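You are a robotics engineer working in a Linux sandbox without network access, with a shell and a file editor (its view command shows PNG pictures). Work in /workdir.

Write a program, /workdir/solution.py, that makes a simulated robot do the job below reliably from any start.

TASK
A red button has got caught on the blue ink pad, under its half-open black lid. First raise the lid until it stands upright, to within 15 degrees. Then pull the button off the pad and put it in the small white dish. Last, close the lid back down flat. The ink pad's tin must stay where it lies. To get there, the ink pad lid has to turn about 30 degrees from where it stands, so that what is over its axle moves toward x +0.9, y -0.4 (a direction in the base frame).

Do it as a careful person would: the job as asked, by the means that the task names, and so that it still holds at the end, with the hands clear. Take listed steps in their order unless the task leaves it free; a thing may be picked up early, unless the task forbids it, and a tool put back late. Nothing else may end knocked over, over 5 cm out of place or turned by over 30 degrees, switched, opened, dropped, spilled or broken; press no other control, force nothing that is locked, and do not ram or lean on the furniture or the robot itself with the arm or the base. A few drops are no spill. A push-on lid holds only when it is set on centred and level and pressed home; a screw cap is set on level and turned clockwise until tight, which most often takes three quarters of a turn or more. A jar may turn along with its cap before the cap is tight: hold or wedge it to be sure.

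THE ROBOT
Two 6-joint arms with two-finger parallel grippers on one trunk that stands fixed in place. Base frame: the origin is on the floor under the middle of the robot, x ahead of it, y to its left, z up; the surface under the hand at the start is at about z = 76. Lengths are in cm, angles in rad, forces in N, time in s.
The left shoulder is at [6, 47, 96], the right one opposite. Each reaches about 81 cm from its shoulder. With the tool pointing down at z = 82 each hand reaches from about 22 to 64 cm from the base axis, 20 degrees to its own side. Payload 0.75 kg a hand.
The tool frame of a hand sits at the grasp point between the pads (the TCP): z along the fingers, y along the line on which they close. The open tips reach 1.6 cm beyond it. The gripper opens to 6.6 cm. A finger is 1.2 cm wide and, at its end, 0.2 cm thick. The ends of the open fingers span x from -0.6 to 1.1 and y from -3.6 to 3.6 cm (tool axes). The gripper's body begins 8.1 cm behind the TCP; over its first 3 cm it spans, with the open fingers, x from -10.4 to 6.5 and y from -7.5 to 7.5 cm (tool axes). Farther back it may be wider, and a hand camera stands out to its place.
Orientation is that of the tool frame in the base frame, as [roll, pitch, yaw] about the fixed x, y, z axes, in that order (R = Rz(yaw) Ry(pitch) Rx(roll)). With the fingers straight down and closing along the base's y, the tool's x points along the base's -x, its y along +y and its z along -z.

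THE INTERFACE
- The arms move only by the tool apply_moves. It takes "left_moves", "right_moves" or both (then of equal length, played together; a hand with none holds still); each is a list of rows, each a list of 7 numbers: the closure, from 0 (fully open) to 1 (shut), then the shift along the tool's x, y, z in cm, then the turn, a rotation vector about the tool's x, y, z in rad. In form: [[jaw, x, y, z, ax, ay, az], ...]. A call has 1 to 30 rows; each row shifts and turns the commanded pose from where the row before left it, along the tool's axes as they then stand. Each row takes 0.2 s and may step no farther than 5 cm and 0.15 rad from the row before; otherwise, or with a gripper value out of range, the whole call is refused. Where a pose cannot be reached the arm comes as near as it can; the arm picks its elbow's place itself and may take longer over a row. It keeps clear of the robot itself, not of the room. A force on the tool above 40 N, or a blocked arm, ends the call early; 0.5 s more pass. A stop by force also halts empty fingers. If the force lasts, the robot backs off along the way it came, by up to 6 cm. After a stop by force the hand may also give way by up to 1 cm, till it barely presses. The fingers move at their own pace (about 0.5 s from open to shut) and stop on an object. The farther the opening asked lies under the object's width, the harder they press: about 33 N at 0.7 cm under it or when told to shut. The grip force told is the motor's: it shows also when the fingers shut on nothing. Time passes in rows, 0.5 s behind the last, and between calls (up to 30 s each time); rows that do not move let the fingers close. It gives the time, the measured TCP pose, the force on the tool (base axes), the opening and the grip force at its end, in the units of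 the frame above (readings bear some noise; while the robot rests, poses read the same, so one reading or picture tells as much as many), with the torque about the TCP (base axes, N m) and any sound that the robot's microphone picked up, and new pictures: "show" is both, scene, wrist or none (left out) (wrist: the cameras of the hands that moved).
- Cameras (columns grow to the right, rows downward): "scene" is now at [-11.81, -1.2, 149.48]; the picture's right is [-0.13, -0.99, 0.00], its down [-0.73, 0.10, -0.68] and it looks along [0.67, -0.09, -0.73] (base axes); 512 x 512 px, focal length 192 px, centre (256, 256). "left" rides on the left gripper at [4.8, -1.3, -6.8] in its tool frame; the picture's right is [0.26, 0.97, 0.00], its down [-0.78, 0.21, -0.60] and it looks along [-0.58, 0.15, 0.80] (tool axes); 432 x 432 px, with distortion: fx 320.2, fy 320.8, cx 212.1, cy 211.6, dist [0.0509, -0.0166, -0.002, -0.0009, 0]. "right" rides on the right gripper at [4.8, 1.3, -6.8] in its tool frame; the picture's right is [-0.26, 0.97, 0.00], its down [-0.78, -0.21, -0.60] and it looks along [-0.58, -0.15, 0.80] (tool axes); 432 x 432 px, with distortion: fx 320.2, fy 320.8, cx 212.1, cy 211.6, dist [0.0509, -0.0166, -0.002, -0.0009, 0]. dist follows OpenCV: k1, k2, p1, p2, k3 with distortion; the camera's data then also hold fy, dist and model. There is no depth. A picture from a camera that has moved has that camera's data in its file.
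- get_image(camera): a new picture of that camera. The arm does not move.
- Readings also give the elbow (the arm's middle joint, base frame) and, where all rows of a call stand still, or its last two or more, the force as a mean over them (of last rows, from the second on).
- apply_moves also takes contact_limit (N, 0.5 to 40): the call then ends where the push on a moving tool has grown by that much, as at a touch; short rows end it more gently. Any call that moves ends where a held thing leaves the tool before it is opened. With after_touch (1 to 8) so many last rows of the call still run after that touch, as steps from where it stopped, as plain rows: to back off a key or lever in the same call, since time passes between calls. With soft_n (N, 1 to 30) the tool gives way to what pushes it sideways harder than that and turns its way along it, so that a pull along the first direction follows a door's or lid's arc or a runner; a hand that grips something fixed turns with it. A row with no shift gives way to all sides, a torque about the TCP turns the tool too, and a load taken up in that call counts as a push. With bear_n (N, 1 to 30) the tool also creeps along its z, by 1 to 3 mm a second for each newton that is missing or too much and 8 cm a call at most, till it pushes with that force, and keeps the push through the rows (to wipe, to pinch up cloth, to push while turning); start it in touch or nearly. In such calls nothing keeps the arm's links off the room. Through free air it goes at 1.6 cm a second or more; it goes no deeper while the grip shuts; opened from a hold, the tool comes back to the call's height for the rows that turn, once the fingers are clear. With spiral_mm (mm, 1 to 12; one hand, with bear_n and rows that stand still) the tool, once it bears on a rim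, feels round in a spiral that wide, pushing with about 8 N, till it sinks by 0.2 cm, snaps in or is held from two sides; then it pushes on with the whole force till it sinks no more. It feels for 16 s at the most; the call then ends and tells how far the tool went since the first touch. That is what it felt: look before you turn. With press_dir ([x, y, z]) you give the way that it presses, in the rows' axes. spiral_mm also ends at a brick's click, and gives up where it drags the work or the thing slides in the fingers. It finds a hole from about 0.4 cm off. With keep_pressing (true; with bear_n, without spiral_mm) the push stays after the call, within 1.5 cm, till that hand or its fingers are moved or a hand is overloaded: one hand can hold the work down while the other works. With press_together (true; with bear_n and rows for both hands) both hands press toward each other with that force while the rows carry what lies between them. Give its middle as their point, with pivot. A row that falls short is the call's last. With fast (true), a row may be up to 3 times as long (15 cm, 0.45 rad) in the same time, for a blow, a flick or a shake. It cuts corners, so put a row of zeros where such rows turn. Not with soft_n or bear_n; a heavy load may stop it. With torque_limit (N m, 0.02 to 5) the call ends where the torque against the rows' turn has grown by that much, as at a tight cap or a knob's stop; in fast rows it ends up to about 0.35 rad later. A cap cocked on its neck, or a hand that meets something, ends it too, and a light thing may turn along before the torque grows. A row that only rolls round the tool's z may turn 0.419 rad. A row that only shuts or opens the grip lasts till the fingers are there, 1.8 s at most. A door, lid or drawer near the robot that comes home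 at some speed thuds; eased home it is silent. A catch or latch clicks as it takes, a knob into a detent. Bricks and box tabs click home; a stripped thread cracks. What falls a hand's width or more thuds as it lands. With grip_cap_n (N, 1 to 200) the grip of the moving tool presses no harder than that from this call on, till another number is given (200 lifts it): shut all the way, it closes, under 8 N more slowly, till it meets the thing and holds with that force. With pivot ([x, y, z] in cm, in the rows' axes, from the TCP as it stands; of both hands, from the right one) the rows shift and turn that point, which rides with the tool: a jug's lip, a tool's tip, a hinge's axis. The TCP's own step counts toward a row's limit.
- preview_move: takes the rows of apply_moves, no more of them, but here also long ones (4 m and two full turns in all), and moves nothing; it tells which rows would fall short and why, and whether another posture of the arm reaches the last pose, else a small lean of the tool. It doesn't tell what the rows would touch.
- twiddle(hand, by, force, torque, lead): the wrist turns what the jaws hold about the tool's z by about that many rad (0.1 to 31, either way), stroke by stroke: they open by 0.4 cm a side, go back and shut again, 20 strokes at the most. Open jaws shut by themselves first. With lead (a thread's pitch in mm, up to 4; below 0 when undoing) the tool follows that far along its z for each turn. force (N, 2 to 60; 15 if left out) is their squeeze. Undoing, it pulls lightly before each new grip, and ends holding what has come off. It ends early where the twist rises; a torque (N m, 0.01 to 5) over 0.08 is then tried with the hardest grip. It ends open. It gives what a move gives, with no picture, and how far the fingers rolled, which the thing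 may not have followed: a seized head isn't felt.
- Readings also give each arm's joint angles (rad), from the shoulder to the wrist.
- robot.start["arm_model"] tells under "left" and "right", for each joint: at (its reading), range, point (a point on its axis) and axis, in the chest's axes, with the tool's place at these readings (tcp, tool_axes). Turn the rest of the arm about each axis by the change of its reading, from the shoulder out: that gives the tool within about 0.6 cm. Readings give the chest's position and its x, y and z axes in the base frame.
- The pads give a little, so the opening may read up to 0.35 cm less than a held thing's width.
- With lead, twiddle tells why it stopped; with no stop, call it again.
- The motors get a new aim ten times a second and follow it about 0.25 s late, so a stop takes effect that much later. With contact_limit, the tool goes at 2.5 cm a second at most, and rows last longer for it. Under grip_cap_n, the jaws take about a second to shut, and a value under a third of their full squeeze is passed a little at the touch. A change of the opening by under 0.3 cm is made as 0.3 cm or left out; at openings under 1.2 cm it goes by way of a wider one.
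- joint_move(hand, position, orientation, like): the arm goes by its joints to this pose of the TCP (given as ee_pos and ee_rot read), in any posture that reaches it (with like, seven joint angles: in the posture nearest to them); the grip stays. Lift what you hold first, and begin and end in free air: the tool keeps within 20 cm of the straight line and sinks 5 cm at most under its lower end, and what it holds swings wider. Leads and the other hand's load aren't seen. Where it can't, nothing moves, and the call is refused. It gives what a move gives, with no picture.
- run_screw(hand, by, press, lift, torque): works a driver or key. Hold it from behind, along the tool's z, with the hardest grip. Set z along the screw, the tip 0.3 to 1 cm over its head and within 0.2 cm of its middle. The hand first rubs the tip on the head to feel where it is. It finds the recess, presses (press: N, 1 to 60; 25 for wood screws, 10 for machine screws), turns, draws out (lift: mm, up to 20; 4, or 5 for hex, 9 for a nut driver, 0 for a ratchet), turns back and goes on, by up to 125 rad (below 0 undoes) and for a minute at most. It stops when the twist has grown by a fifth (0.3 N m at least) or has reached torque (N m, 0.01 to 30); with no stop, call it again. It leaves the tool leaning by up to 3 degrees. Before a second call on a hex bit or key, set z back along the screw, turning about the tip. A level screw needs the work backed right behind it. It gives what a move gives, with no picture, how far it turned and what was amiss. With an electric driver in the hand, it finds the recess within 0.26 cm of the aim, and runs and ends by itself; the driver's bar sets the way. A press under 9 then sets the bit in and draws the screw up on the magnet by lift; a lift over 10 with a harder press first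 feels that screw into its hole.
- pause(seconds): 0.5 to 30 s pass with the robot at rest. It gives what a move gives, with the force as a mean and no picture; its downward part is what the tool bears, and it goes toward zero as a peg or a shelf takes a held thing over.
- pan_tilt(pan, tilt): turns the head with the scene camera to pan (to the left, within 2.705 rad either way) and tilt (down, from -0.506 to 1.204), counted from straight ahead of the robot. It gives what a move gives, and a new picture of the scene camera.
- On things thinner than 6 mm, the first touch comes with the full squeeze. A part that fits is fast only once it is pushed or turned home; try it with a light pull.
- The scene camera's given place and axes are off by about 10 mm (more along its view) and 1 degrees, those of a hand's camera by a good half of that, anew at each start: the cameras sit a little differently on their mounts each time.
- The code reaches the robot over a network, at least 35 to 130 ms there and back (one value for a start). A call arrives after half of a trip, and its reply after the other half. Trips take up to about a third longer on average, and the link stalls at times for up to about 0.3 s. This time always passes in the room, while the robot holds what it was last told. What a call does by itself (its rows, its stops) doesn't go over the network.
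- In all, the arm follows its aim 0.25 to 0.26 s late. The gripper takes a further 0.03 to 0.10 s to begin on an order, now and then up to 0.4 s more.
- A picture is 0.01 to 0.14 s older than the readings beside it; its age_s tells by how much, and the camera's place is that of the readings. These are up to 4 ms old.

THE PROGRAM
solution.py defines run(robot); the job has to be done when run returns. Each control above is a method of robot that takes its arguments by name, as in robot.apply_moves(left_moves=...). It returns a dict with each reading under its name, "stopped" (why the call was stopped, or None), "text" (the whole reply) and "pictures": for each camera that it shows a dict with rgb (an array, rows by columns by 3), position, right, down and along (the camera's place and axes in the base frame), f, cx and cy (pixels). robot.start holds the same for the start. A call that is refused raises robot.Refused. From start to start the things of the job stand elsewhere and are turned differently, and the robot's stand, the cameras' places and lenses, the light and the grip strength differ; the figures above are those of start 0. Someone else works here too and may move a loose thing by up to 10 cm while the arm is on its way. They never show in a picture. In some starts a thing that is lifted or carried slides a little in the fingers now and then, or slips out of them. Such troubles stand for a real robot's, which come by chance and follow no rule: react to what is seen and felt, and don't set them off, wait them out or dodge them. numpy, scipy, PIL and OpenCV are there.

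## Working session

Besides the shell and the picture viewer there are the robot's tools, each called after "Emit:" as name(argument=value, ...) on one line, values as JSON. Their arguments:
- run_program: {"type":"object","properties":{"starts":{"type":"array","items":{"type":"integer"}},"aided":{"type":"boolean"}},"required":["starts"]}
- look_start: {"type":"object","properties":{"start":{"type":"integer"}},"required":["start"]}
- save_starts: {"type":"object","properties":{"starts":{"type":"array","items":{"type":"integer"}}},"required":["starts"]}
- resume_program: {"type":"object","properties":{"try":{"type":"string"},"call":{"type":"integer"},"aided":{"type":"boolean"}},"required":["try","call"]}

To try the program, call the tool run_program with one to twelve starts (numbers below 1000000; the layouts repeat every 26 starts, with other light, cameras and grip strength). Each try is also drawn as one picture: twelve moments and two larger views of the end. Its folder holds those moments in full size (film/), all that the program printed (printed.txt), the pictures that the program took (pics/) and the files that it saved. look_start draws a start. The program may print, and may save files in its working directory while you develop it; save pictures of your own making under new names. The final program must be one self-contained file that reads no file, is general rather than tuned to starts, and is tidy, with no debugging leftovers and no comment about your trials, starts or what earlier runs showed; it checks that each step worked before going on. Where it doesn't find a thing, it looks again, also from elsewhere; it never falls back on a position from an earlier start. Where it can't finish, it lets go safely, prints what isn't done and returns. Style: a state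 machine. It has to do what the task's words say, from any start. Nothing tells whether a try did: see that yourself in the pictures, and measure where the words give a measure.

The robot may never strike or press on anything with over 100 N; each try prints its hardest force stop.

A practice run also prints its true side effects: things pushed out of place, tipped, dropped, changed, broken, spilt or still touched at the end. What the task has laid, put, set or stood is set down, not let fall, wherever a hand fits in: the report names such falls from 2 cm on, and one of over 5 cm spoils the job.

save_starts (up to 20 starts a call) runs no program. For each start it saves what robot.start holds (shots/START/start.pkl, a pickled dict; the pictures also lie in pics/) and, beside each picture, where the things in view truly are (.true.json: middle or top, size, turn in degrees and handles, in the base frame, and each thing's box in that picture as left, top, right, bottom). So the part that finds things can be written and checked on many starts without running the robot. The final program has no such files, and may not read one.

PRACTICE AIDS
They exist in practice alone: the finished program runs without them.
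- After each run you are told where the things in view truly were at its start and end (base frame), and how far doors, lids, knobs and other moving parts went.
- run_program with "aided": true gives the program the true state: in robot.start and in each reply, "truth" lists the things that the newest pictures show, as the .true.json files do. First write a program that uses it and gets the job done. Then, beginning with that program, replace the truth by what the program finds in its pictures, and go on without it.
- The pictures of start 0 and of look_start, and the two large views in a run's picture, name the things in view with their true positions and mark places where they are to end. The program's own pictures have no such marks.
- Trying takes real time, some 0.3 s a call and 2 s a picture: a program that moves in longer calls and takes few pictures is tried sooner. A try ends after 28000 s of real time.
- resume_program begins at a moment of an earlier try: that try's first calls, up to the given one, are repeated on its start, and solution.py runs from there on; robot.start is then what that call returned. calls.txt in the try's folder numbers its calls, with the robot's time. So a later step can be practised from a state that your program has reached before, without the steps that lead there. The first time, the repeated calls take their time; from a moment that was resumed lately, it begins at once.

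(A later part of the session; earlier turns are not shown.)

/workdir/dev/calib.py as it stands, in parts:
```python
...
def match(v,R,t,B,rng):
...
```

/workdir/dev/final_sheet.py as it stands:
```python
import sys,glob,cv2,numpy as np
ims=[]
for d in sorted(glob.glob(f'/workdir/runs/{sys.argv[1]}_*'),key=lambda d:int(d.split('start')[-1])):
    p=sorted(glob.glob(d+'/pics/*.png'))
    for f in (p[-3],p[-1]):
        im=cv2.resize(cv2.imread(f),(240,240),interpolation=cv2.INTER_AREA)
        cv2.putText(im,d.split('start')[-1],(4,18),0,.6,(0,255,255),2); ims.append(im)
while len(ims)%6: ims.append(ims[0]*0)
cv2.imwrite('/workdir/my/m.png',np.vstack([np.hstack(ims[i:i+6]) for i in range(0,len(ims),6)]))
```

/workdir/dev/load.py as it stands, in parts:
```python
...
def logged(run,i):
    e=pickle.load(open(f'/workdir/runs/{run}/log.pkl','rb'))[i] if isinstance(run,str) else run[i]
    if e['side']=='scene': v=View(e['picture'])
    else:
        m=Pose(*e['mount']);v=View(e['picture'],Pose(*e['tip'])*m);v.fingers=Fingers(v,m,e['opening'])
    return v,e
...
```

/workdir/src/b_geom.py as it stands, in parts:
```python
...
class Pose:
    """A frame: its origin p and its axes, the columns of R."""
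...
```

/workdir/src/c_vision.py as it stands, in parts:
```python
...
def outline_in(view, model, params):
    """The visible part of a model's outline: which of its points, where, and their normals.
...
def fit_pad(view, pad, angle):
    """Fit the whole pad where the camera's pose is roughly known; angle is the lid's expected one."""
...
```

Emit:
run_program(starts=[324,325,326,327,328,329,330,331,332,333,334,335])

```text
start 324: the program ran to its end; ended at 119 s after 65 calls; force stops 0; side effects: none; picture: runs/026_start324/film.png
truly, at the start (base frame, cm): ink pad lid middle [42.6, -11.0, 80.3], turned to 59.7 degrees (shut 0.0, open 180.0); button middle [40.5, -12.9, 77.4], turned -100.0 degrees; bead dish top [49.5, 6.3, 77.0], turned -90.0 degrees; ink pad middle [40.5, -10.0, 76.6], turned -115.0 degrees; white bead dish middle [49.5, 6.3, 77.8], turned -90.0 degrees; small findings box lid middle [60.1, -14.9, 78.1], turned 137.0 degrees; small findings box middle [60.1, -14.9, 77.3], turned 137.0 degrees; cut bead organiser lid middle [69.7, -27.3, 78.6], turned to -0.0 degrees (shut 0.0, open 180.0); black felt sheet middle [67.4, -14.8, 76.4], turned -90.0 degrees; cut bead organiser middle [69.8, -27.2, 77.5], turned 137.0 degrees; tailor's chalk middle [56.2, -49.4, 76.3], turned -55.0 degrees; seed bead organiser lid middle [67.8, -6.0, 78.6], turned to -0.0 degrees (shut 0.0, open 180.0); coral floss skein middle [49.5, 31.2, 76.7], turned -92.0 degrees; seed bead organiser middle [67.9, -6.0, 77.5], turned 47.0 degrees; grid mat middle [70.8, -15.0, 76.1], turned -90.0 degrees; teal floss skein middle [51.9, 31.0, 76.7], turned -89.0 degrees
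truly, at the end (base frame, cm): ink pad lid middle [40.5, -10.1, 77.4], turned to -0.0 degrees (shut 0.0, open 180.0); bead dish top [49.5, 6.3, 77.0], turned -90.0 degrees; coral floss skein middle [49.5, 31.2, 76.7], turned -92.0 degrees; teal floss skein middle [51.9, 31.0, 76.7], turned -89.0 degrees; ink pad middle [40.5, -10.1, 76.6], turned -115.0 degrees; yellow floss skein middle [54.3, 30.8, 76.7], turned -90.0 degrees; floss tray middle [54.5, 31.0, 77.1], turned -90.0 degrees; white bead dish middle [49.5, 6.3, 77.8], turned -90.0 degrees; small hoop inner ring middle [55.0, 50.5, 76.5], turned -90.0 degrees; tailor's chalk middle [56.2, -49.4, 76.3], turned -55.0 degrees; small hoop outer ring middle [55.7, 50.5, 76.5], turned -90.0 degrees; small findings box lid middle [60.1, -14.9, 78.1], turned 137.0 degrees; small findings box middle [60.1, -14.9, 77.3], turned 137.0 degrees
truly, parts that move: ink pad lid turns from 0 (shut) to 180 (open) degrees: 59.7 at the start, -0 to 91.8 on the way, -0 at the end; cut bead organiser lid turns from 0 (shut) to 180 (open) degrees: -0 at the start, -0 to -0 on the way, -0 at the end; seed bead organiser lid turns from 0 (shut) to 180 (open) degrees: -0 at the start, -0 to -0 on the way, -0 at the end
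Done.

start 325: the program ran to its end; ended at 128 s after 70 calls; force stops 0; side effects: none; picture: runs/026_start325/film.png
truly, at the start (base frame, cm): ink pad lid middle [42.6, -6.0, 80.3], turned to 59.7 degrees (shut 0.0, open 180.0); button middle [42.1, -2.9, 77.4], turned -139.0 degrees; bead dish top [49.5, 11.3, 77.0], turned -90.0 degrees; ink pad middle [40.5, -5.0, 76.6], turned -115.0 degrees; white bead dish middle [49.5, 11.3, 77.8], turned -90.0 degrees; small findings box lid middle [60.1, -9.8, 78.1], turned 137.0 degrees; small findings box middle [60.1, -9.8, 77.3], turned 137.0 degrees; black felt sheet middle [67.4, -9.8, 76.4], turned -90.0 degrees
truly, at the end (base frame, cm): ink pad lid middle [40.5, -5.0, 77.4], turned to -0.0 degrees (shut 0.0, open 180.0); button middle [48.9, 11.9, 77.2], turned -165.0 degrees; bead dish top [49.5, 11.3, 77.0], turned -90.0 degrees; coral floss skein middle [49.5, 36.2, 76.7], turned -92.0 degrees; teal floss skein middle [51.9, 36.0, 76.7], turned -89.0 degrees; yellow floss skein middle [54.3, 35.8, 76.7], turned -90.0 degrees; floss tray middle [54.5, 36.0, 77.1], turned -90.0 degrees; ink pad middle [40.6, -5.0, 76.6], turned -115.0 degrees; white bead dish middle [49.5, 11.3, 77.8], turned -90.0 degrees; tailor's chalk middle [56.2, -44.3, 76.3], turned -55.0 degrees; small findings box lid middle [60.1, -9.8, 78.1], turned 137.0 degrees; small findings box middle [60.1, -9.8, 77.3], turned 137.0 degrees
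truly, parts that move: ink pad lid turns from 0 (shut) to 180 (open) degrees: 59.7 at the start, -0 to 93.5 on the way, -0 at the end; seed bead organiser lid turns from 0 (shut) to 180 (open) degrees: -0 at the start, -0 to -0 on the way, -0 at the end; cut bead organiser lid turns from 0 (shut) to 180 (open) degrees: -0 at the start, -0 to -0 on the way, -0 at the end
Done.

start 326: the program ran to its end; ended at 142 s after 76 calls; force stops 0; side effects: none; picture: runs/026_start326/film.png
truly, at the start (base frame, cm): ink pad lid middle [42.6, -11.0, 80.3], turned to 59.7 degrees (shut 0.0, open 180.0); button middle [42.7, -6.8, 77.4], turned -83.0 degrees; bead dish top [49.5, 6.3, 77.0], turned -90.0 degrees; ink pad middle [40.5, -10.0, 76.6], turned -115.0 degrees; white bead dish middle [49.5, 6.3, 77.8], turned -90.0 degrees; small findings box lid middle [60.1, -14.8, 78.1], turned 137.0 degrees; small findings box middle [60.1, -14.8, 77.3], turned 137.0 degrees; coral floss skein middle [49.5, 31.2, 76.7], turned -92.0 degrees; teal floss skein middle [51.9, 31.0, 76.7], turned -89.0 degrees
truly, at the end (base frame, cm): ink pad lid middle [40.5, -10.0, 77.4], turned to -0.0 degrees (shut 0.0, open 180.0); bead dish top [49.5, 6.3, 77.0], turned -90.0 degrees; coral floss skein middle [49.5, 31.2, 76.7], turned -92.0 degrees; ink pad middle [40.5, -10.0, 76.6], turned -115.0 degrees; teal floss skein middle [51.9, 31.0, 76.7], turned -89.0 degrees; yellow floss skein middle [54.3, 30.8, 76.7], turned -90.0 degrees; floss tray middle [54.5, 31.0, 77.1], turned -90.0 degrees; white bead dish middle [49.5, 6.3, 77.8], turned -90.0 degrees; small hoop inner ring middle [55.0, 50.5, 76.5], turned -90.0 degrees; small hoop outer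 ring middle [55.7, 50.5, 76.5], turned -90.0 degrees; tailor's chalk middle [56.2, -49.3, 76.3], turned -55.0 degrees
truly, parts that move: ink pad lid turns from 0 (shut) to 180 (open) degrees: 59.7 at the start, -0 to 93.1 on the way, -0 at the end; seed bead organiser lid turns from 0 (shut) to 180 (open) degrees: -0 at the start, -0 to -0 on the way, -0 at the end; cut bead organiser lid turns from 0 (shut) to 180 (open) degrees: -0 at the start, -0 to -0 on the way, -0 at the end
Done.

start 327: the program ran to its end; ended at 122 s after 70 calls; force stops 0; side effects: none; picture: runs/026_start327/film.png
truly, at the start (base frame, cm): ink pad lid middle [42.6, -1.0, 80.3], turned to 59.7 degrees (shut 0.0, open 180.0); button middle [40.6, 0.1, 77.4], turned -6.0 degrees; bead dish top [49.5, 16.3, 77.0], turned -90.0 degrees; ink pad middle [40.5, 0.0, 76.6], turned -115.0 degrees; white bead dish middle [49.5, 16.3, 77.8], turned -90.0 degrees; small findings box lid middle [60.1, -4.8, 78.1], turned 137.0 degrees; small findings box middle [60.1, -4.8, 77.3], turned 137.0 degrees; coral floss skein middle [49.5, 41.2, 76.7], turned -92.0 degrees; teal floss skein middle [51.9, 41.0, 76.7], turned -89.0 degrees; yellow floss skein middle [54.3, 40.8, 76.7], turned -90.0 degrees; black felt sheet middle [67.4, -4.8, 76.4], turned -90.0 degrees; floss tray middle [54.5, 41.0, 77.1], turned -90.0 degrees; seed bead organiser lid middle [67.8, 4.0, 78.6], turned to -0.0 degrees (shut 0.0, open 180.0)
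truly, at the end (base frame, cm): ink pad lid middle [40.6, 0.1, 77.4], turned to -0.0 degrees (shut 0.0, open 180.0); bead dish top [49.5, 16.3, 77.0], turned -90.0 degrees; coral floss skein middle [49.5, 41.2, 76.7], turned -92.0 degrees; white bead dish middle [49.5, 16.3, 77.8], turned -90.0 degrees; teal floss skein middle [51.9, 41.0, 76.7], turned -89.0 degrees; yellow floss skein middle [54.3, 40.8, 76.7], turned -90.0 degrees; floss tray middle [54.5, 41.0, 77.1], turned -90.0 degrees; tailor's chalk middle [56.2, -39.3, 76.3], turned -55.0 degrees; ink pad middle [40.6, 0.1, 76.6], turned -115.0 degrees
truly, parts that move: ink pad lid turns from 0 (shut) to 180 (open) degrees: 59.7 at the start, -0 to 91.6 on the way, -0 at the end; seed bead organiser lid turns from 0 (shut) to 180 (open) degrees: -0 at the start, -0 to -0 on the way, -0 at the end; cut bead organiser lid turns from 0 (shut) to 180 (open) degrees: -0 at the start, -0 to -0 on the way, -0 at the end
Done.

start 328: the program ran to its end; ended at 120 s after 66 calls; force stops 0; side effects: none; picture: runs/026_start328/film.png
truly, at the start (base frame, cm): ink pad lid middle [42.6, -11.0, 80.3], turned to 59.7 degrees (shut 0.0, open 180.0); button middle [40.5, -11.2, 77.4], turned 115.0 degrees; bead dish top [49.5, 6.3, 77.0], turned -90.0 degrees; ink pad middle [40.5, -10.0, 76.6], turned -115.0 degrees; white bead dish middle [49.5, 6.3, 77.8], turned -90.0 degrees; coral floss skein middle [49.5, 31.2, 76.7], turned -92.0 degrees; small findings box lid middle [60.1, -14.8, 78.1], turned 137.0 degrees; small findings box middle [60.1, -14.8, 77.3], turned 137.0 degrees; teal floss skein middle [51.9, 31.0, 76.7], turned -89.0 degrees
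truly, at the end (base frame, cm): ink pad lid middle [40.7, -9.7, 77.4], turned to -0.0 degrees (shut 0.0, open 180.0); bead dish top [49.5, 6.3, 77.0], turned -90.0 degrees; coral floss skein middle [49.5, 31.2, 76.7], turned -92.0 degrees; teal floss skein middle [51.9, 31.0, 76.7], turned -89.0 degrees; ink pad middle [40.7, -9.7, 76.6], turned -115.0 degrees; yellow floss skein middle [54.3, 30.8, 76.7], turned -90.0 degrees; floss tray middle [54.5, 31.0, 77.1], turned -90.0 degrees; white bead dish middle [49.5, 6.3, 77.8], turned -90.0 degrees; small hoop inner ring middle [55.0, 50.5, 76.5], turned -90.0 degrees; small hoop outer ring middle [55.7, 50.5, 76.5], turned -90.0 degrees; tailor's chalk middle [56.2, -49.3, 76.3], turned -55.0 degrees; small findings box lid middle [60.1, -14.8, 78.1], turned 137.0 degrees; small findings box middle [60.1, -14.8, 77.3], turned 137.0 degrees
truly, parts that move: ink pad lid turns from 0 (shut) to 180 (open) degrees: 59.7 at the start, -0 to 92.4 on the way, -0 at the end; seed bead organiser lid turns from 0 (shut) to 180 (open) degrees: -0 at the start, -0 to -0 on the way, -0 at the end; cut bead organiser lid turns from 0 (shut) to 180 (open) degrees: -0 at the start, -0 to -0 on the way, -0 at the end
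Done.

start 329: the program ran to its end; ended at 125 s after 60 calls; force stops 6, the hardest at 47 N; side effects: none; picture: runs/026_start329/film.png
truly, at the start (base frame, cm): ink pad lid middle [42.6, -1.0, 80.3], turned to 59.7 degrees (shut 0.0, open 180.0); button middle [40.1, 2.5, 77.4], turned -95.0 degrees; bead dish top [49.5, 16.3, 77.0], turned -90.0 degrees; ink pad middle [40.5, 0.0, 76.6], turned -115.0 degrees; white bead dish middle [49.5, 16.3, 77.8], turned -90.0 degrees; small findings box lid middle [60.1, -4.8, 78.1], turned 137.0 degrees; small findings box middle [60.1, -4.8, 77.3], turned 137.0 degrees; black felt sheet middle [67.4, -4.8, 76.4], turned -90.0 degrees; cut bead organiser lid middle [69.7, -17.3, 78.6], turned to -0.0 degrees (shut 0.0, open 180.0); coral floss skein middle [49.5, 41.2, 76.7], turned -92.0 degrees; seed bead organiser lid middle [67.8, 4.0, 78.6], turned to -0.0 degrees (shut 0.0, open 180.0)
truly, at the end (base frame, cm): ink pad lid middle [44.2, -1.7, 80.6], turned to 85.0 degrees (shut 0.0, open 180.0); button middle [40.2, 2.5, 77.4], turned -96.0 degrees; bead dish top [49.5, 16.3, 77.0], turned -90.0 degrees; coral floss skein middle [49.5, 41.2, 76.7], turned -92.0 degrees; tailor's chalk middle [56.2, -39.3, 76.3], turned -55.0 degrees; teal floss skein middle [51.9, 41.0, 76.7], turned -89.0 degrees; yellow floss skein middle [54.3, 40.8, 76.7], turned -90.0 degrees; floss tray middle [54.5, 41.0, 77.1], turned -90.0 degrees; white bead dish middle [49.5, 16.3, 77.8], turned -90.0 degrees; ink pad middle [40.6, 0.0, 76.6], turned -116.0 degrees
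truly, parts that move: ink pad lid turns from 0 (shut) to 180 (open) degrees: 59.7 at the start, 59.6 to 85 on the way, 85 at the end; cut bead organiser lid turns from 0 (shut) to 180 (open) degrees: -0 at the start, -0 to -0 on the way, -0 at the end; seed bead organiser lid turns from 0 (shut) to 180 (open) degrees: -0 at the start, -0 to -0 on the way, -0 at the end
raise_lid: the left hand was stopped: stopped in row 21 (left hand): the force on the tool passed its limit at 40 N (the readings are from after the stop) (hand on the other arm); the commanded pose is now the measured one
raise_lid: the left hand was stopped: stopped in row 7 (left hand): the force on the tool passed its limit at 40 N (the readings are from after the stop) (hand on the other arm); the commanded pose is now the measured one
raise_lid: the left hand was stopped: stopped in row 7 (left hand): the force on the tool passed its limit at 40 N (the readings are from after the stop) (hand on the other arm); the commanded pose is now the measured one
raise_lid: the left hand was stopped: stopped in row 7 (left hand): the force on the tool passed its limit at 40 N (the readings are from after the stop) (hand on the other arm); the commanded pose is now the measured one
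find_pad: the left hand was stopped: stopped in row 16 (left hand): the force on the tool passed its limit at 41 N (the readings are from after the stop); the commanded pose is now the measured one
recover: the left hand was stopped: stopped in row 2 (left hand): the force on the tool passed its limit at 47 N (the readings are from after the stop); the commanded pose is now the measured one
The lid lies too low to get a finger under it.
Not done: raise the lid; put the button in the dish; close the lid

start 330: the program ran to its end; ended at 124 s after 70 calls; force stops 0; side effects: none; picture: runs/026_start330/film.png
truly, at the start (base frame, cm): ink pad lid middle [42.6, -11.0, 80.3], turned to 59.7 degrees (shut 0.0, open 180.0); button middle [38.2, -10.8, 77.4], turned 87.0 degrees; bead dish top [49.5, 6.3, 77.0], turned -90.0 degrees; ink pad middle [40.5, -10.0, 76.6], turned -115.0 degrees; white bead dish middle [49.5, 6.3, 77.8], turned -90.0 degrees; small findings box lid middle [60.1, -14.9, 78.1], turned 137.0 degrees; small findings box middle [60.1, -14.9, 77.3], turned 137.0 degrees; black felt sheet middle [67.4, -14.8, 76.4], turned -90.0 degrees; cut bead organiser lid middle [69.7, -27.3, 78.6], turned to -0.0 degrees (shut 0.0, open 180.0); cut bead organiser middle [69.8, -27.2, 77.5], turned 137.0 degrees; seed bead organiser lid middle [67.8, -6.0, 78.6], turned to -0.0 degrees (shut 0.0, open 180.0); seed bead organiser middle [67.9, -6.0, 77.5], turned 47.0 degrees; tailor's chalk middle [56.2, -49.4, 76.3], turned -55.0 degrees; coral floss skein middle [49.5, 31.2, 76.7], turned -92.0 degrees
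truly, at the end (base frame, cm): ink pad lid middle [40.7, -9.7, 77.4], turned to -0.0 degrees (shut 0.0, open 180.0); bead dish top [49.5, 6.3, 77.0], turned -90.0 degrees; coral floss skein middle [49.5, 31.2, 76.7], turned -92.0 degrees; teal floss skein middle [51.9, 31.0, 76.7], turned -89.0 degrees; ink pad middle [40.7, -9.7, 76.6], turned -116.0 degrees; yellow floss skein middle [54.3, 30.8, 76.7], turned -90.0 degrees; floss tray middle [54.5, 31.0, 77.1], turned -90.0 degrees; white bead dish middle [49.5, 6.3, 77.8], turned -90.0 degrees; tailor's chalk middle [56.2, -49.4, 76.3], turned -55.0 degrees; small hoop outer ring middle [55.7, 50.5, 76.5], turned -90.0 degrees; small findings box lid middle [60.1, -14.9, 78.1], turned 137.0 degrees; small findings box middle [60.1, -14.9, 77.3], turned 137.0 degrees
truly, parts that move: ink pad lid turns from 0 (shut) to 180 (open) degrees: 59.7 at the start, -0 to 92.1 on the way, -0 at the end; cut bead organiser lid turns from 0 (shut) to 180 (open) degrees: -0 at the start, -0 to -0 on the way, -0 at the end; seed bead organiser lid turns from 0 (shut) to 180 (open) degrees: -0 at the start, -0 to -0 on the way, -0 at the end
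Done.

start 331: the program ran to its end; ended at 122 s after 67 calls; force stops 0; side effects: none; picture: runs/026_start331/film.png
truly, at the start (base frame, cm): ink pad lid middle [42.6, -11.0, 80.3], turned to 59.7 degrees (shut 0.0, open 180.0); button middle [38.2, -13.2, 77.4], turned -3.0 degrees; bead dish top [49.5, 6.3, 77.0], turned -90.0 degrees; white bead dish middle [49.5, 6.3, 77.8], turned -90.0 degrees; ink pad middle [40.5, -10.0, 76.6], turned -115.0 degrees; small findings box lid middle [60.1, -14.9, 78.1], turned 137.0 degrees; small findings box middle [60.1, -14.9, 77.3], turned 137.0 degrees; coral floss skein middle [49.5, 31.2, 76.7], turned -92.0 degrees; teal floss skein middle [51.9, 31.0, 76.7], turned -89.0 degrees
truly, at the end (base frame, cm): ink pad lid middle [40.6, -9.9, 77.4], turned to -0.0 degrees (shut 0.0, open 180.0); bead dish top [49.6, 6.2, 77.0], turned -93.0 degrees; coral floss skein middle [49.5, 31.2, 76.7], turned -92.0 degrees; ink pad middle [40.6, -9.9, 76.6], turned -115.0 degrees; teal floss skein middle [51.9, 31.0, 76.7], turned -89.0 degrees; yellow floss skein middle [54.3, 30.8, 76.7], turned -90.0 degrees; floss tray middle [54.5, 31.0, 77.1], turned -90.0 degrees; white bead dish middle [49.6, 6.2, 77.8], turned -93.0 degrees; small hoop inner ring middle [55.0, 50.5, 76.5], turned -90.0 degrees; small hoop outer ring middle [55.7, 50.5, 76.5], turned -90.0 degrees; tailor's chalk middle [56.2, -49.4, 76.3], turned -55.0 degrees; small findings box lid middle [60.1, -14.9, 78.1], turned 137.0 degrees; small findings box middle [60.1, -14.9, 77.3], turned 137.0 degrees
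truly, parts that move: ink pad lid turns from 0 (shut) to 180 (open) degrees: 59.7 at the start, -0 to 92.6 on the way, -0 at the end; seed bead organiser lid turns from 0 (shut) to 180 (open) degrees: -0 at the start, -0 to -0 on the way, -0 at the end; cut bead organiser lid turns from 0 (shut) to 180 (open) degrees: -0 at the start, -0 to -0 on the way, -0 at the end
Done.

start 332: the program ran to its end; ended at 120 s after 67 calls; force stops 0; side effects: none; picture: runs/026_start332/film.png
truly, at the start (base frame, cm): ink pad lid middle [42.6, -1.0, 80.3], turned to 59.7 degrees (shut 0.0, open 180.0); button middle [40.4, 0.2, 77.4], turned 86.0 degrees; bead dish top [49.5, 16.3, 77.0], turned -90.0 degrees; ink pad middle [40.5, 0.0, 76.6], turned -115.0 degrees; white bead dish middle [49.5, 16.3, 77.8], turned -90.0 degrees; small findings box lid middle [60.1, -4.8, 78.1], turned 137.0 degrees; small findings box middle [60.1, -4.8, 77.3], turned 137.0 degrees; coral floss skein middle [49.5, 41.2, 76.7], turned -92.0 degrees; teal floss skein middle [51.9, 41.0, 76.7], turned -89.0 degrees; tailor's chalk middle [56.2, -39.3, 76.3], turned -55.0 degrees
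truly, at the end (base frame, cm): ink pad lid middle [40.5, 0.0, 77.4], turned to -0.0 degrees (shut 0.0, open 180.0); bead dish top [49.5, 16.3, 77.0], turned -90.0 degrees; coral floss skein middle [49.5, 41.2, 76.7], turned -92.0 degrees; white bead dish middle [49.5, 16.3, 77.8], turned -90.0 degrees; teal floss skein middle [51.9, 41.0, 76.7], turned -89.0 degrees; yellow floss skein middle [54.3, 40.8, 76.7], turned -90.0 degrees; floss tray middle [54.5, 41.0, 77.1], turned -90.0 degrees; tailor's chalk middle [56.2, -39.3, 76.3], turned -55.0 degrees; ink pad middle [40.5, 0.0, 76.6], turned -115.0 degrees
truly, parts that move: ink pad lid turns from 0 (shut) to 180 (open) degrees: 59.7 at the start, -0 to 92.8 on the way, -0 at the end; seed bead organiser lid turns from 0 (shut) to 180 (open) degrees: -0 at the start, -0 to -0 on the way, -0 at the end; cut bead organiser lid turns from 0 (shut) to 180 (open) degrees: -0 at the start, -0 to -0 on the way, -0 at the end
Done.

start 333: the program ran to its end; ended at 120 s after 64 calls; force stops 0; side effects: none; picture: runs/026_start333/film.png
truly, at the start (base frame, cm): ink pad lid middle [42.6, -16.0, 80.3], turned to 59.7 degrees (shut 0.0, open 180.0); button middle [37.2, -17.5, 77.4], turned 173.0 degrees; bead dish top [49.5, 1.3, 77.0], turned -90.0 degrees; white bead dish middle [49.5, 1.3, 77.8], turned -90.0 degrees; ink pad middle [40.5, -15.0, 76.6], turned -115.0 degrees; coral floss skein middle [49.5, 26.2, 76.7], turned -92.0 degrees; teal floss skein middle [51.9, 26.0, 76.7], turned -89.0 degrees; yellow floss skein middle [54.3, 25.8, 76.7], turned -90.0 degrees; floss tray middle [54.5, 26.0, 77.1], turned -90.0 degrees
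truly, at the end (base frame, cm): ink pad lid middle [40.6, -14.8, 77.4], turned to -0.0 degrees (shut 0.0, open 180.0); bead dish top [49.4, 1.4, 77.0], turned -90.0 degrees; ink pad middle [40.6, -14.8, 76.6], turned -116.0 degrees; coral floss skein middle [49.5, 26.2, 76.7], turned -92.0 degrees; teal floss skein middle [51.9, 26.0, 76.7], turned -89.0 degrees; yellow floss skein middle [54.3, 25.8, 76.7], turned -90.0 degrees; floss tray middle [54.5, 26.0, 77.1], turned -90.0 degrees; small hoop inner ring middle [55.0, 45.5, 76.5], turned -90.0 degrees; small hoop outer ring middle [55.7, 45.5, 76.5], turned -90.0 degrees; small findings box lid middle [60.1, -19.8, 78.1], turned 137.0 degrees; small findings box middle [60.1, -19.8, 77.3], turned 137.0 degrees; white bead dish middle [49.4, 1.4, 77.8], turned -90.0 degrees; tailor's chalk middle [56.2, -54.3, 76.3], turned -55.0 degrees; small hoop thumbscrew middle [61.1, 46.5, 76.5], turned to 0.0 degrees (shut 0.0, open 1440.0)
truly, parts that move: ink pad lid turns from 0 (shut) to 180 (open) degrees: 59.7 at the start, -0 to 91.5 on the way, -0 at the end; small hoop thumbscrew turns from 0 (shut) to 1440 (open) degrees: 0 at the start, 0 to 0 on the way, 0 at the end; seed bead organiser lid turns from 0 (shut) to 180 (open) degrees: -0 at the start, -0 to -0 on the way, -0 at the end; cut bead organiser lid turns from 0 (shut) to 180 (open) degrees: -0 at the start, -0 to -0 on the way, -0 at the end
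Done.

start 334: the program ran to its end; ended at 119 s after 67 calls; force stops 0; side effects: none; picture: runs/026_start334/film.png
truly, at the start (base frame, cm): ink pad lid middle [42.6, -11.0, 80.3], turned to 59.7 degrees (shut 0.0, open 180.0); button middle [39.7, -13.4, 77.4], turned -117.0 degrees; bead dish top [49.5, 6.3, 77.0], turned -90.0 degrees; ink pad middle [40.5, -10.0, 76.6], turned -115.0 degrees; white bead dish middle [49.5, 6.3, 77.8], turned -90.0 degrees; small findings box lid middle [60.1, -14.8, 78.1], turned 137.0 degrees; small findings box middle [60.1, -14.8, 77.3], turned 137.0 degrees; black felt sheet middle [67.4, -14.8, 76.4], turned -90.0 degrees; cut bead organiser lid middle [69.7, -27.3, 78.6], turned to -0.0 degrees (shut 0.0, open 180.0); cut bead organiser middle [69.8, -27.2, 77.5], turned 137.0 degrees; seed bead organiser lid middle [67.8, -6.0, 78.6], turned to -0.0 degrees (shut 0.0, open 180.0); tailor's chalk middle [56.2, -49.3, 76.3], turned -55.0 degrees; coral floss skein middle [49.5, 31.2, 76.7], turned -92.0 degrees; seed bead organiser middle [67.9, -6.0, 77.5], turned 47.0 degrees
truly, at the end (base frame, cm): ink pad lid middle [40.5, -10.0, 77.4], turned to -0.0 degrees (shut 0.0, open 180.0); bead dish top [49.3, 6.3, 77.0], turned -89.0 degrees; coral floss skein middle [49.5, 31.2, 76.7], turned -92.0 degrees; ink pad middle [40.5, -10.0, 76.6], turned -115.0 degrees; teal floss skein middle [51.9, 31.0, 76.7], turned -89.0 degrees; yellow floss skein middle [54.3, 30.8, 76.7], turned -90.0 degrees; floss tray middle [54.5, 31.0, 77.1], turned -90.0 degrees; white bead dish middle [49.3, 6.3, 77.8], turned -89.0 degrees; small hoop inner ring middle [55.0, 50.5, 76.5], turned -90.0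 degrees; small hoop outer ring middle [55.7, 50.5, 76.5], turned -90.0 degrees; tailor's chalk middle [56.2, -49.3, 76.3], turned -55.0 degrees; small findings box lid middle [60.1, -14.8, 78.1], turned 137.0 degrees; small findings box middle [60.1, -14.8, 77.3], turned 137.0 degrees
truly, parts that move: ink pad lid turns from 0 (shut) to 180 (open) degrees: 59.7 at the start, -0 to 92 on the way, -0 at the end; cut bead organiser lid turns from 0 (shut) to 180 (open) degrees: -0 at the start, -0 to -0 on the way, -0 at the end; seed bead organiser lid turns from 0 (shut) to 180 (open) degrees: -0 at the start, -0 to -0 on the way, -0 at the end
Done.

start 335: the program ran to its end; ended at 120 s after 66 calls; force stops 0; side effects: none; picture: runs/026_start335/film.png
truly, at the start (base frame, cm): ink pad lid middle [42.6, -16.0, 80.3], turned to 59.7 degrees (shut 0.0, open 180.0); button middle [40.7, -11.8, 77.4], turned 161.0 degrees; bead dish top [49.5, 1.3, 77.0], turned -90.0 degrees; ink pad middle [40.5, -15.0, 76.6], turned -115.0 degrees; white bead dish middle [49.5, 1.3, 77.8], turned -90.0 degrees; small findings box lid middle [60.1, -19.9, 78.1], turned 137.0 degrees; coral floss skein middle [49.5, 26.2, 76.7], turned -92.0 degrees; small findings box middle [60.1, -19.9, 77.3], turned 137.0 degrees; teal floss skein middle [51.9, 26.0, 76.7], turned -89.0 degrees; yellow floss skein middle [54.3, 25.8, 76.7], turned -90.0 degrees; floss tray middle [54.5, 26.0, 77.1], turned -90.0 degrees
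truly, at the end (base frame, cm): ink pad lid middle [40.6, -14.8, 77.4], turned to -0.0 degrees (shut 0.0, open 180.0); bead dish top [49.5, 1.3, 77.0], turned -90.0 degrees; ink pad middle [40.6, -14.8, 76.6], turned -115.0 degrees; coral floss skein middle [49.5, 26.2, 76.7], turned -92.0 degrees; teal floss skein middle [51.9, 26.0, 76.7], turned -89.0 degrees; yellow floss skein middle [54.3, 25.8, 76.7], turned -90.0 degrees; floss tray middle [54.5, 26.0, 77.1], turned -90.0 degrees; small hoop inner ring middle [55.0, 45.5, 76.5], turned -90.0 degrees; small hoop outer ring middle [55.7, 45.5, 76.5], turned -90.0 degrees; small findings box lid middle [60.1, -19.9, 78.1], turned 137.0 degrees; small findings box middle [60.1, -19.9, 77.3], turned 137.0 degrees; white bead dish middle [49.5, 1.3, 77.8], turned -90.0 degrees; small hoop thumbscrew middle [61.1, 46.5, 76.5], turned to 0.0 degrees (shut 0.0, open 1440.0); tailor's chalk middle [56.2, -54.4, 76.3], turned -55.0 degrees
truly, parts that move: ink pad lid turns from 0 (shut) to 180 (open) degrees: 59.7 at the start, -0 to 92.6 on the way, -0 at the end; small hoop thumbscrew turns from 0 (shut) to 1440 (open) degrees: 0 at the start, 0 to 0 on the way, 0 at the end; seed bead organiser lid turns from 0 (shut) to 180 (open) degrees: -0 at the start, -0 to -0 on the way, -0 at the end; cut bead organiser lid turns from 0 (shut) to 180 (open) degrees: -0 at the start, -0 to -0 on the way, -0 at the end
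Done.
```

```bash
cd /workdir && python3 dev/final_sheet.py 026; cat runs/026_*/printed.txt | sort | uniq -c
```

```text
     11 Done.
      1 Not done: raise the lid; put the button in the dish; close the lid
      1 The lid lies too low to get a finger under it.
      1 find_pad: the left hand was stopped: stopped in row 16 (left hand): the force on the tool passed its limit at 41 N (the readings are from after the stop); the commanded pose is now the measured one
      1 raise_lid: the left hand was stopped: stopped in row 21 (left hand): the force on the tool passed its limit at 40 N (the readings are from after the stop) (hand on the other arm); the commanded pose is now the measured one
      3 raise_lid: the left hand was stopped: stopped in row 7 (left hand): the force on the tool passed its limit at 40 N (the readings are from after the stop) (hand on the other arm); the commanded pose is now the measured one
      1 recover: the left hand was stopped: stopped in row 2 (left hand): the force on the tool passed its limit at 47 N (the readings are from after the stop); the commanded pose is now the measured one
```

View /workdir/my/m.png

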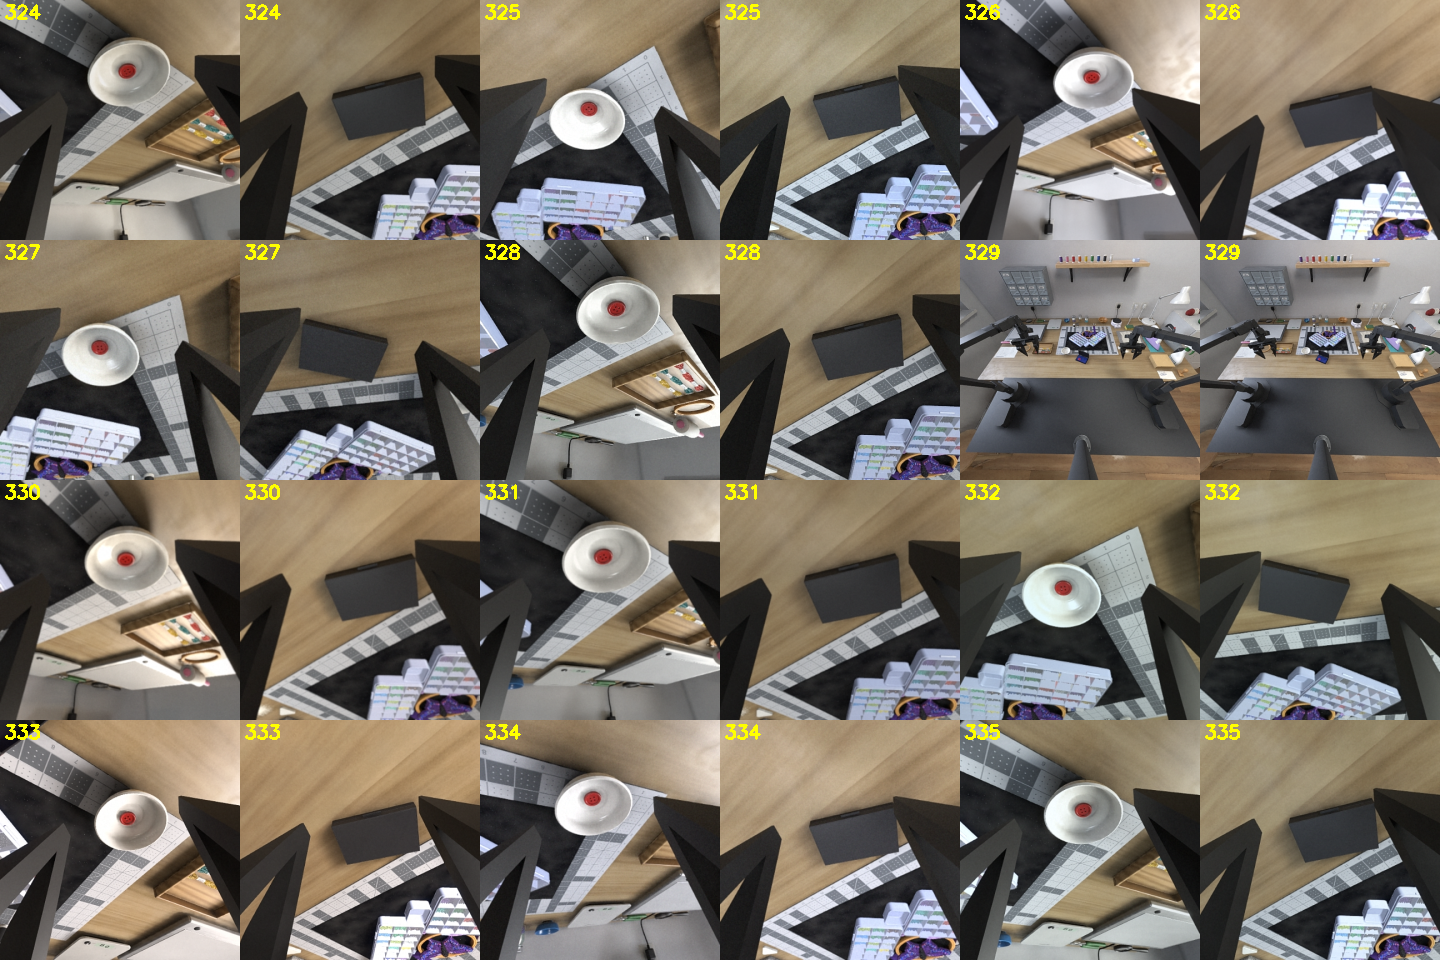

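```bash
cd /workdir && cut -c1-150 runs/026_start329/calls.txt | head -64; ls runs/026_start329/pics | grep png | tr '\n' ' '
```

```text
1 1.1 s apply_moves
2 3.5 s apply_moves
3 4.5 s apply_moves
4 7.6 s apply_moves
5 7.7 s get_image
6 8.3 s get_image
7 10.0 s pan_tilt
8 14.1 s apply_moves
9 14.2 s get_image
10 20.3 s apply_moves
11 21.6 s apply_moves
12 23.5 s apply_moves
13 24.7 s apply_moves
14 26.6 s apply_moves
15 28.0 s apply_moves
16 29.4 s apply_moves
17 31.5 s apply_moves
18 32.9 s apply_moves
19 33.8 s apply_moves
20 34.6 s apply_moves
21 35.5 s apply_moves
22 36.7 s apply_moves
23 37.8 s apply_moves
24 38.6 s apply_moves
25 42.7 s apply_moves
26 44.3 s apply_moves
27 47.0 s apply_moves
28 47.0 s get_image
29 49.9 s apply_moves
30 51.5 s apply_moves
31 53.1 s apply_moves
32 53.2 s get_image
33 59.5 s apply_moves
34 66.2 s apply_moves
35 68.0 s apply_moves
36 72.5 s apply_moves
37 74.1 s apply_moves
38 79.0 s apply_moves
39 81.0 s apply_moves
40 82.6 s apply_moves
41 85.1 s apply_moves
42 85.2 s get_image
43 87.9 s apply_moves
44 89.7 s apply_moves
45 89.8 s get_image
46 93.6 s apply_moves
47 93.7 s get_image
48 96.7 s apply_moves
49 100.0 s apply_moves
50 101.1 s pan_tilt
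51 106.3 s apply_moves
52 106.3 s get_image
53 109.6 s apply_moves
54 112.9 s apply_moves
55 114.0 s pan_tilt
56 118.0 s apply_moves
57 119.2 s apply_moves
58 120.0 s apply_moves
59 121.9 s apply_moves
60 125.4 s apply_moves
000_left.png 000_right.png 000_scene.png 006_left.png 007_right.png 008_scene.png 010_right.png 034_left.png 039_left.png 054_left.png 057_left.png 060_left.png 064_scene.png 066_left.png 070_scene.png 
```

View /workdir/runs/026_start329/film.png

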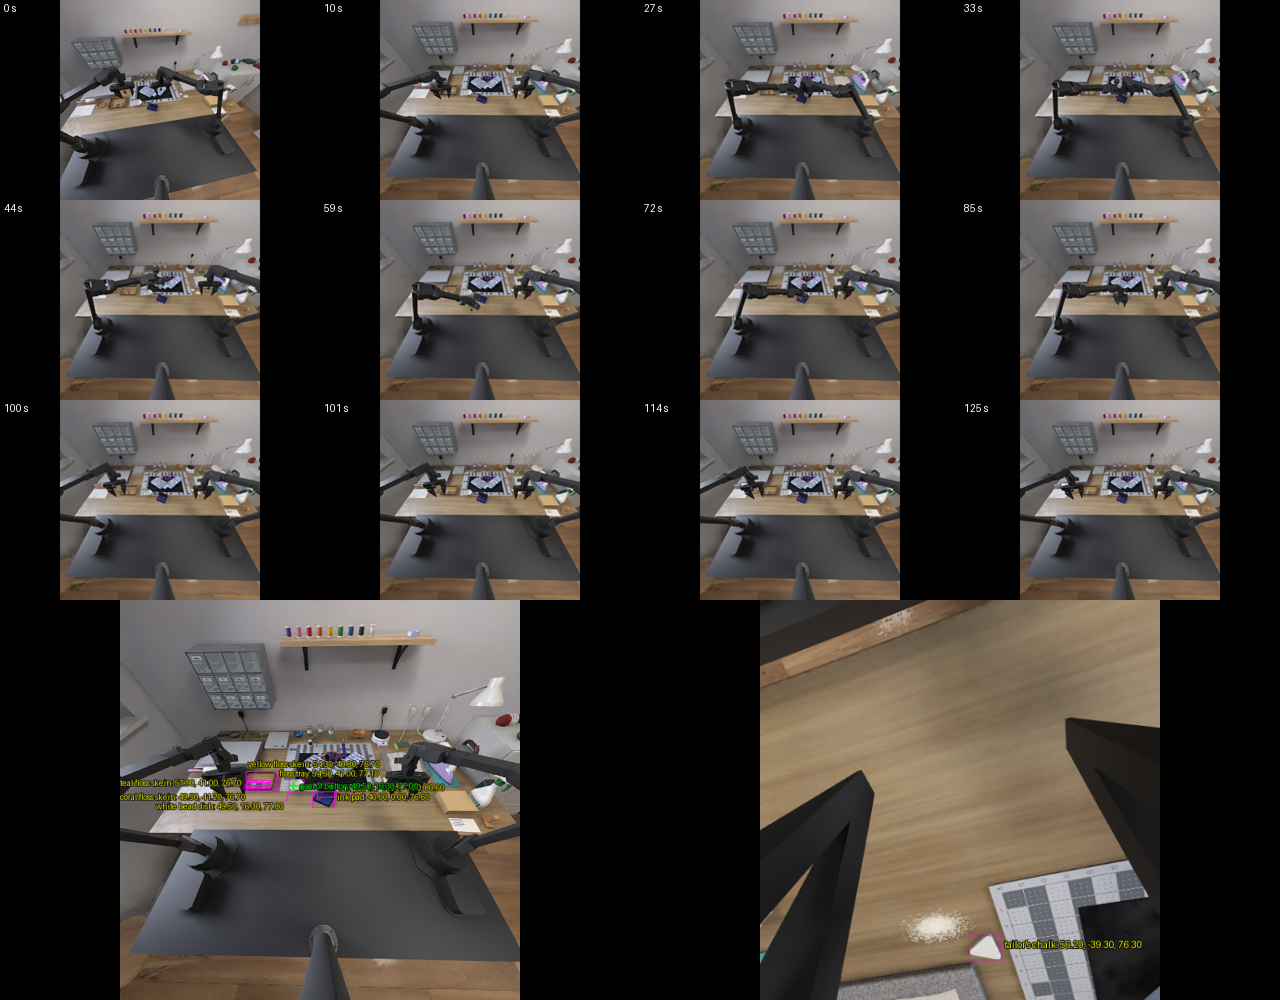

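```bash
cd /workdir && python3 - <<'E'
import cv2,numpy as np,json
d='runs/026_start329/pics/'
ims=[]
for n in '006_left 010_right 034_left 039_left 054_left 057_left 060_left 066_left'.split():
    im=cv2.resize(cv2.imread(d+n+'.png'),(300,300),interpolation=cv2.INTER_AREA); cv2.putText(im,n,(4,18),0,.6,(0,255,255),2); ims.append(im)
    j=json.load(open(d+n+'.json')); print(n,j.get('position'),j.get('along'))
cv2.imwrite('my/m.png',np.vstack([np.hstack(ims[:4]),np.hstack(ims[4:])]))
E
```

```text
006_left [23.82, 29.96, 106.53] [0.3632, 0.1378, -0.9215]
010_right [26.73, 5.28, 96.45] [0.47, -0.3808, -0.7963]
034_left [24.42, 3.15, 92.89] [0.5179, -0.2243, -0.8255]
039_left [23.08, 6.23, 106.61] [0.4907, -0.1403, -0.8599]
054_left [25.34, 3.31, 92.85] [0.3454, -0.3296, -0.8787]
057_left [25.81, 4.77, 108.03] [0.464, -0.1229, -0.8773]
060_left [25.69, 8.62, 93.63] [0.4851, -0.1655, -0.8587]
066_left [22.39, 9.18, 84.97] [0.5341, -0.1855, -0.8249]
```

View /workdir/my/m.png

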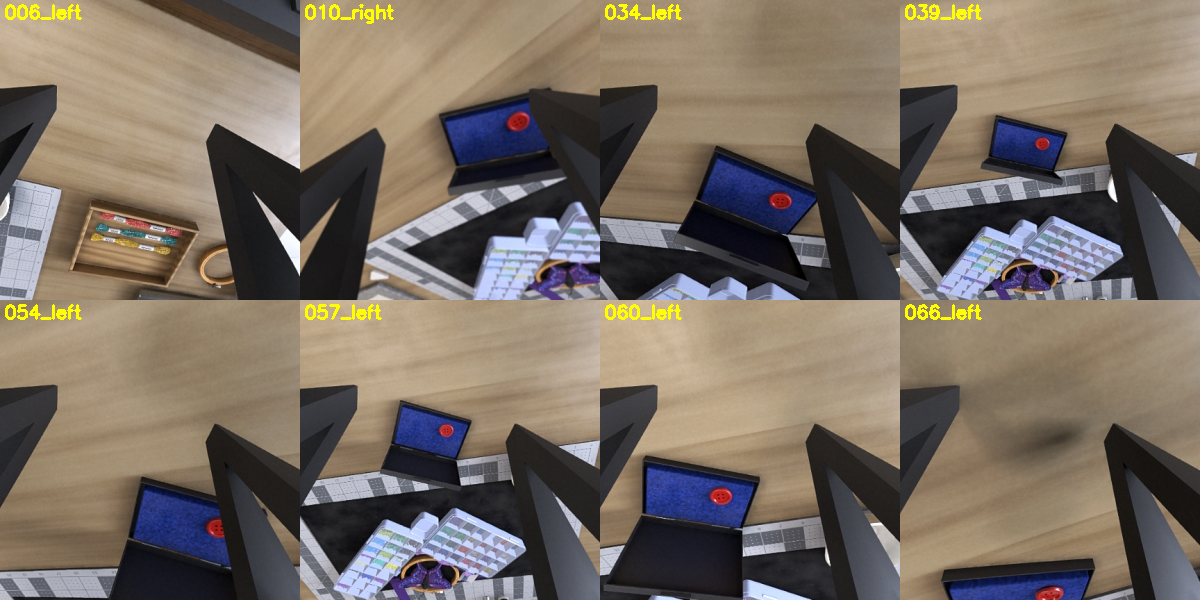

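```bash
cd /workdir && python3 - <<'E'
import re,glob,numpy as np
np.set_printoptions(precision=1,suppress=True,linewidth=200)
R=[]
for f in glob.glob('runs/01[5-9]*/printed.txt')+glob.glob('runs/02[2-4]*/printed.txt'):
    if 'start126' in f: continue
    for m in re.finditer(r'^\s+([lr]) +\d+ at \[.*?\] err \[(.*?)\] \[.*?\] lag \[(.*?)\] ways \[(.*?)\]',open(f).read(),re.M):
        R.append((f,np.array(m[2].split(),float),np.array(m[3].split(),float),np.array(m[4].split(),float)))
E=np.array([r[1] for r in R]);L=np.array([r[2] for r in R]);W=np.array([r[3] for r in R])
print(len(R),'err pct',np.percentile(np.linalg.norm(E,axis=1),[50,90,99,99.9,100]))
for j in range(6):
    print(j,*[(w,np.percentile(L[W[:,j]==w,j],[0,1,50,99,100])) for w in (-1,1)])
E
cat > dev/t19.py <<'E'
exec(open('/workdir/dev/load.py').read())
import re,os
from multiprocessing import Pool
S=[]
for d in sorted(glob.glob('/workdir/runs/018*/log.pkl')+glob.glob('/workdir/runs/022*/log.pkl')):
    run=d.split('/')[-2]; t=open(os.path.dirname(d)+'/printed.txt').read(); last=None
    for ln in t.splitlines():
        m=re.match(r'\s+pic (\d+) call \d+ (\w+)',ln)
        if m: last=int(m[1])
        if ln.startswith('=='): st=ln[3:]
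        if 'pad fit' in ln: S.append((run,last,st))
def one(a):
    v,e=logged(a[0],a[1]); f=fit_pad(v,Pose(*e['pad']),e['lid'])
    ch=outline_in(v,f.model,f.params)[0]
    return a[2],f.support,f.count,int((f.model.owners[ch]==2).sum()),a
with Pool(2) as p: R=p.map(one,S)
for st in sorted({r[0] for r in R}):
    print(st,sorted(r[3] for r in R if r[0]==st)[:8],np.round(sorted(r[1] for r in R if r[0]==st)[:5],2))
E
timeout 550 python3 dev/t19.py
```

```text
1586 err pct [0.2 0.5 1.  1.4 1.4]
0 (-1, array([-10. ,  -7. ,   3. ,   7.4,  13. ])) (1, array([-9., -7., -2.,  3.,  4.]))
1 (-1, array([ 3.,  7., 33., 49., 54.])) (1, array([-22. , -19. ,  -7. ,   3.6,  12. ]))
2 (-1, array([-17., -13.,   4.,  19.,  27.])) (1, array([-31., -25.,  -8.,   4.,   8.]))
3 (-1, array([-25., -15.,   2.,  14.,  20.])) (1, array([-32., -20.,  -3.,  10.,  15.]))
4 (-1, array([-9., -3.,  7., 20., 24.])) (1, array([-17., -14.,  -1.,  13.,  19.]))
5 (-1, array([-13. , -10.5,   3. ,  19.5,  30. ])) (1, array([-21. , -14.3,  -2. ,  11. ,  19. ]))
close_lid [92, 94, 95, 99, 99, 100, 106, 106] [0.86 0.86 0.87 0.87 0.88]
find_pad [97, 98, 147, 150, 150, 150, 150, 150] [0.94 0.95 0.96 0.97 0.97]
grasp [66, 98, 99, 100, 100, 102, 106, 108] [0.87 0.87 0.88 0.88 0.89]
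raise_lid [88, 101, 104, 105, 106, 108, 108, 109] [0.87 0.87 0.88 0.88 0.89]
```

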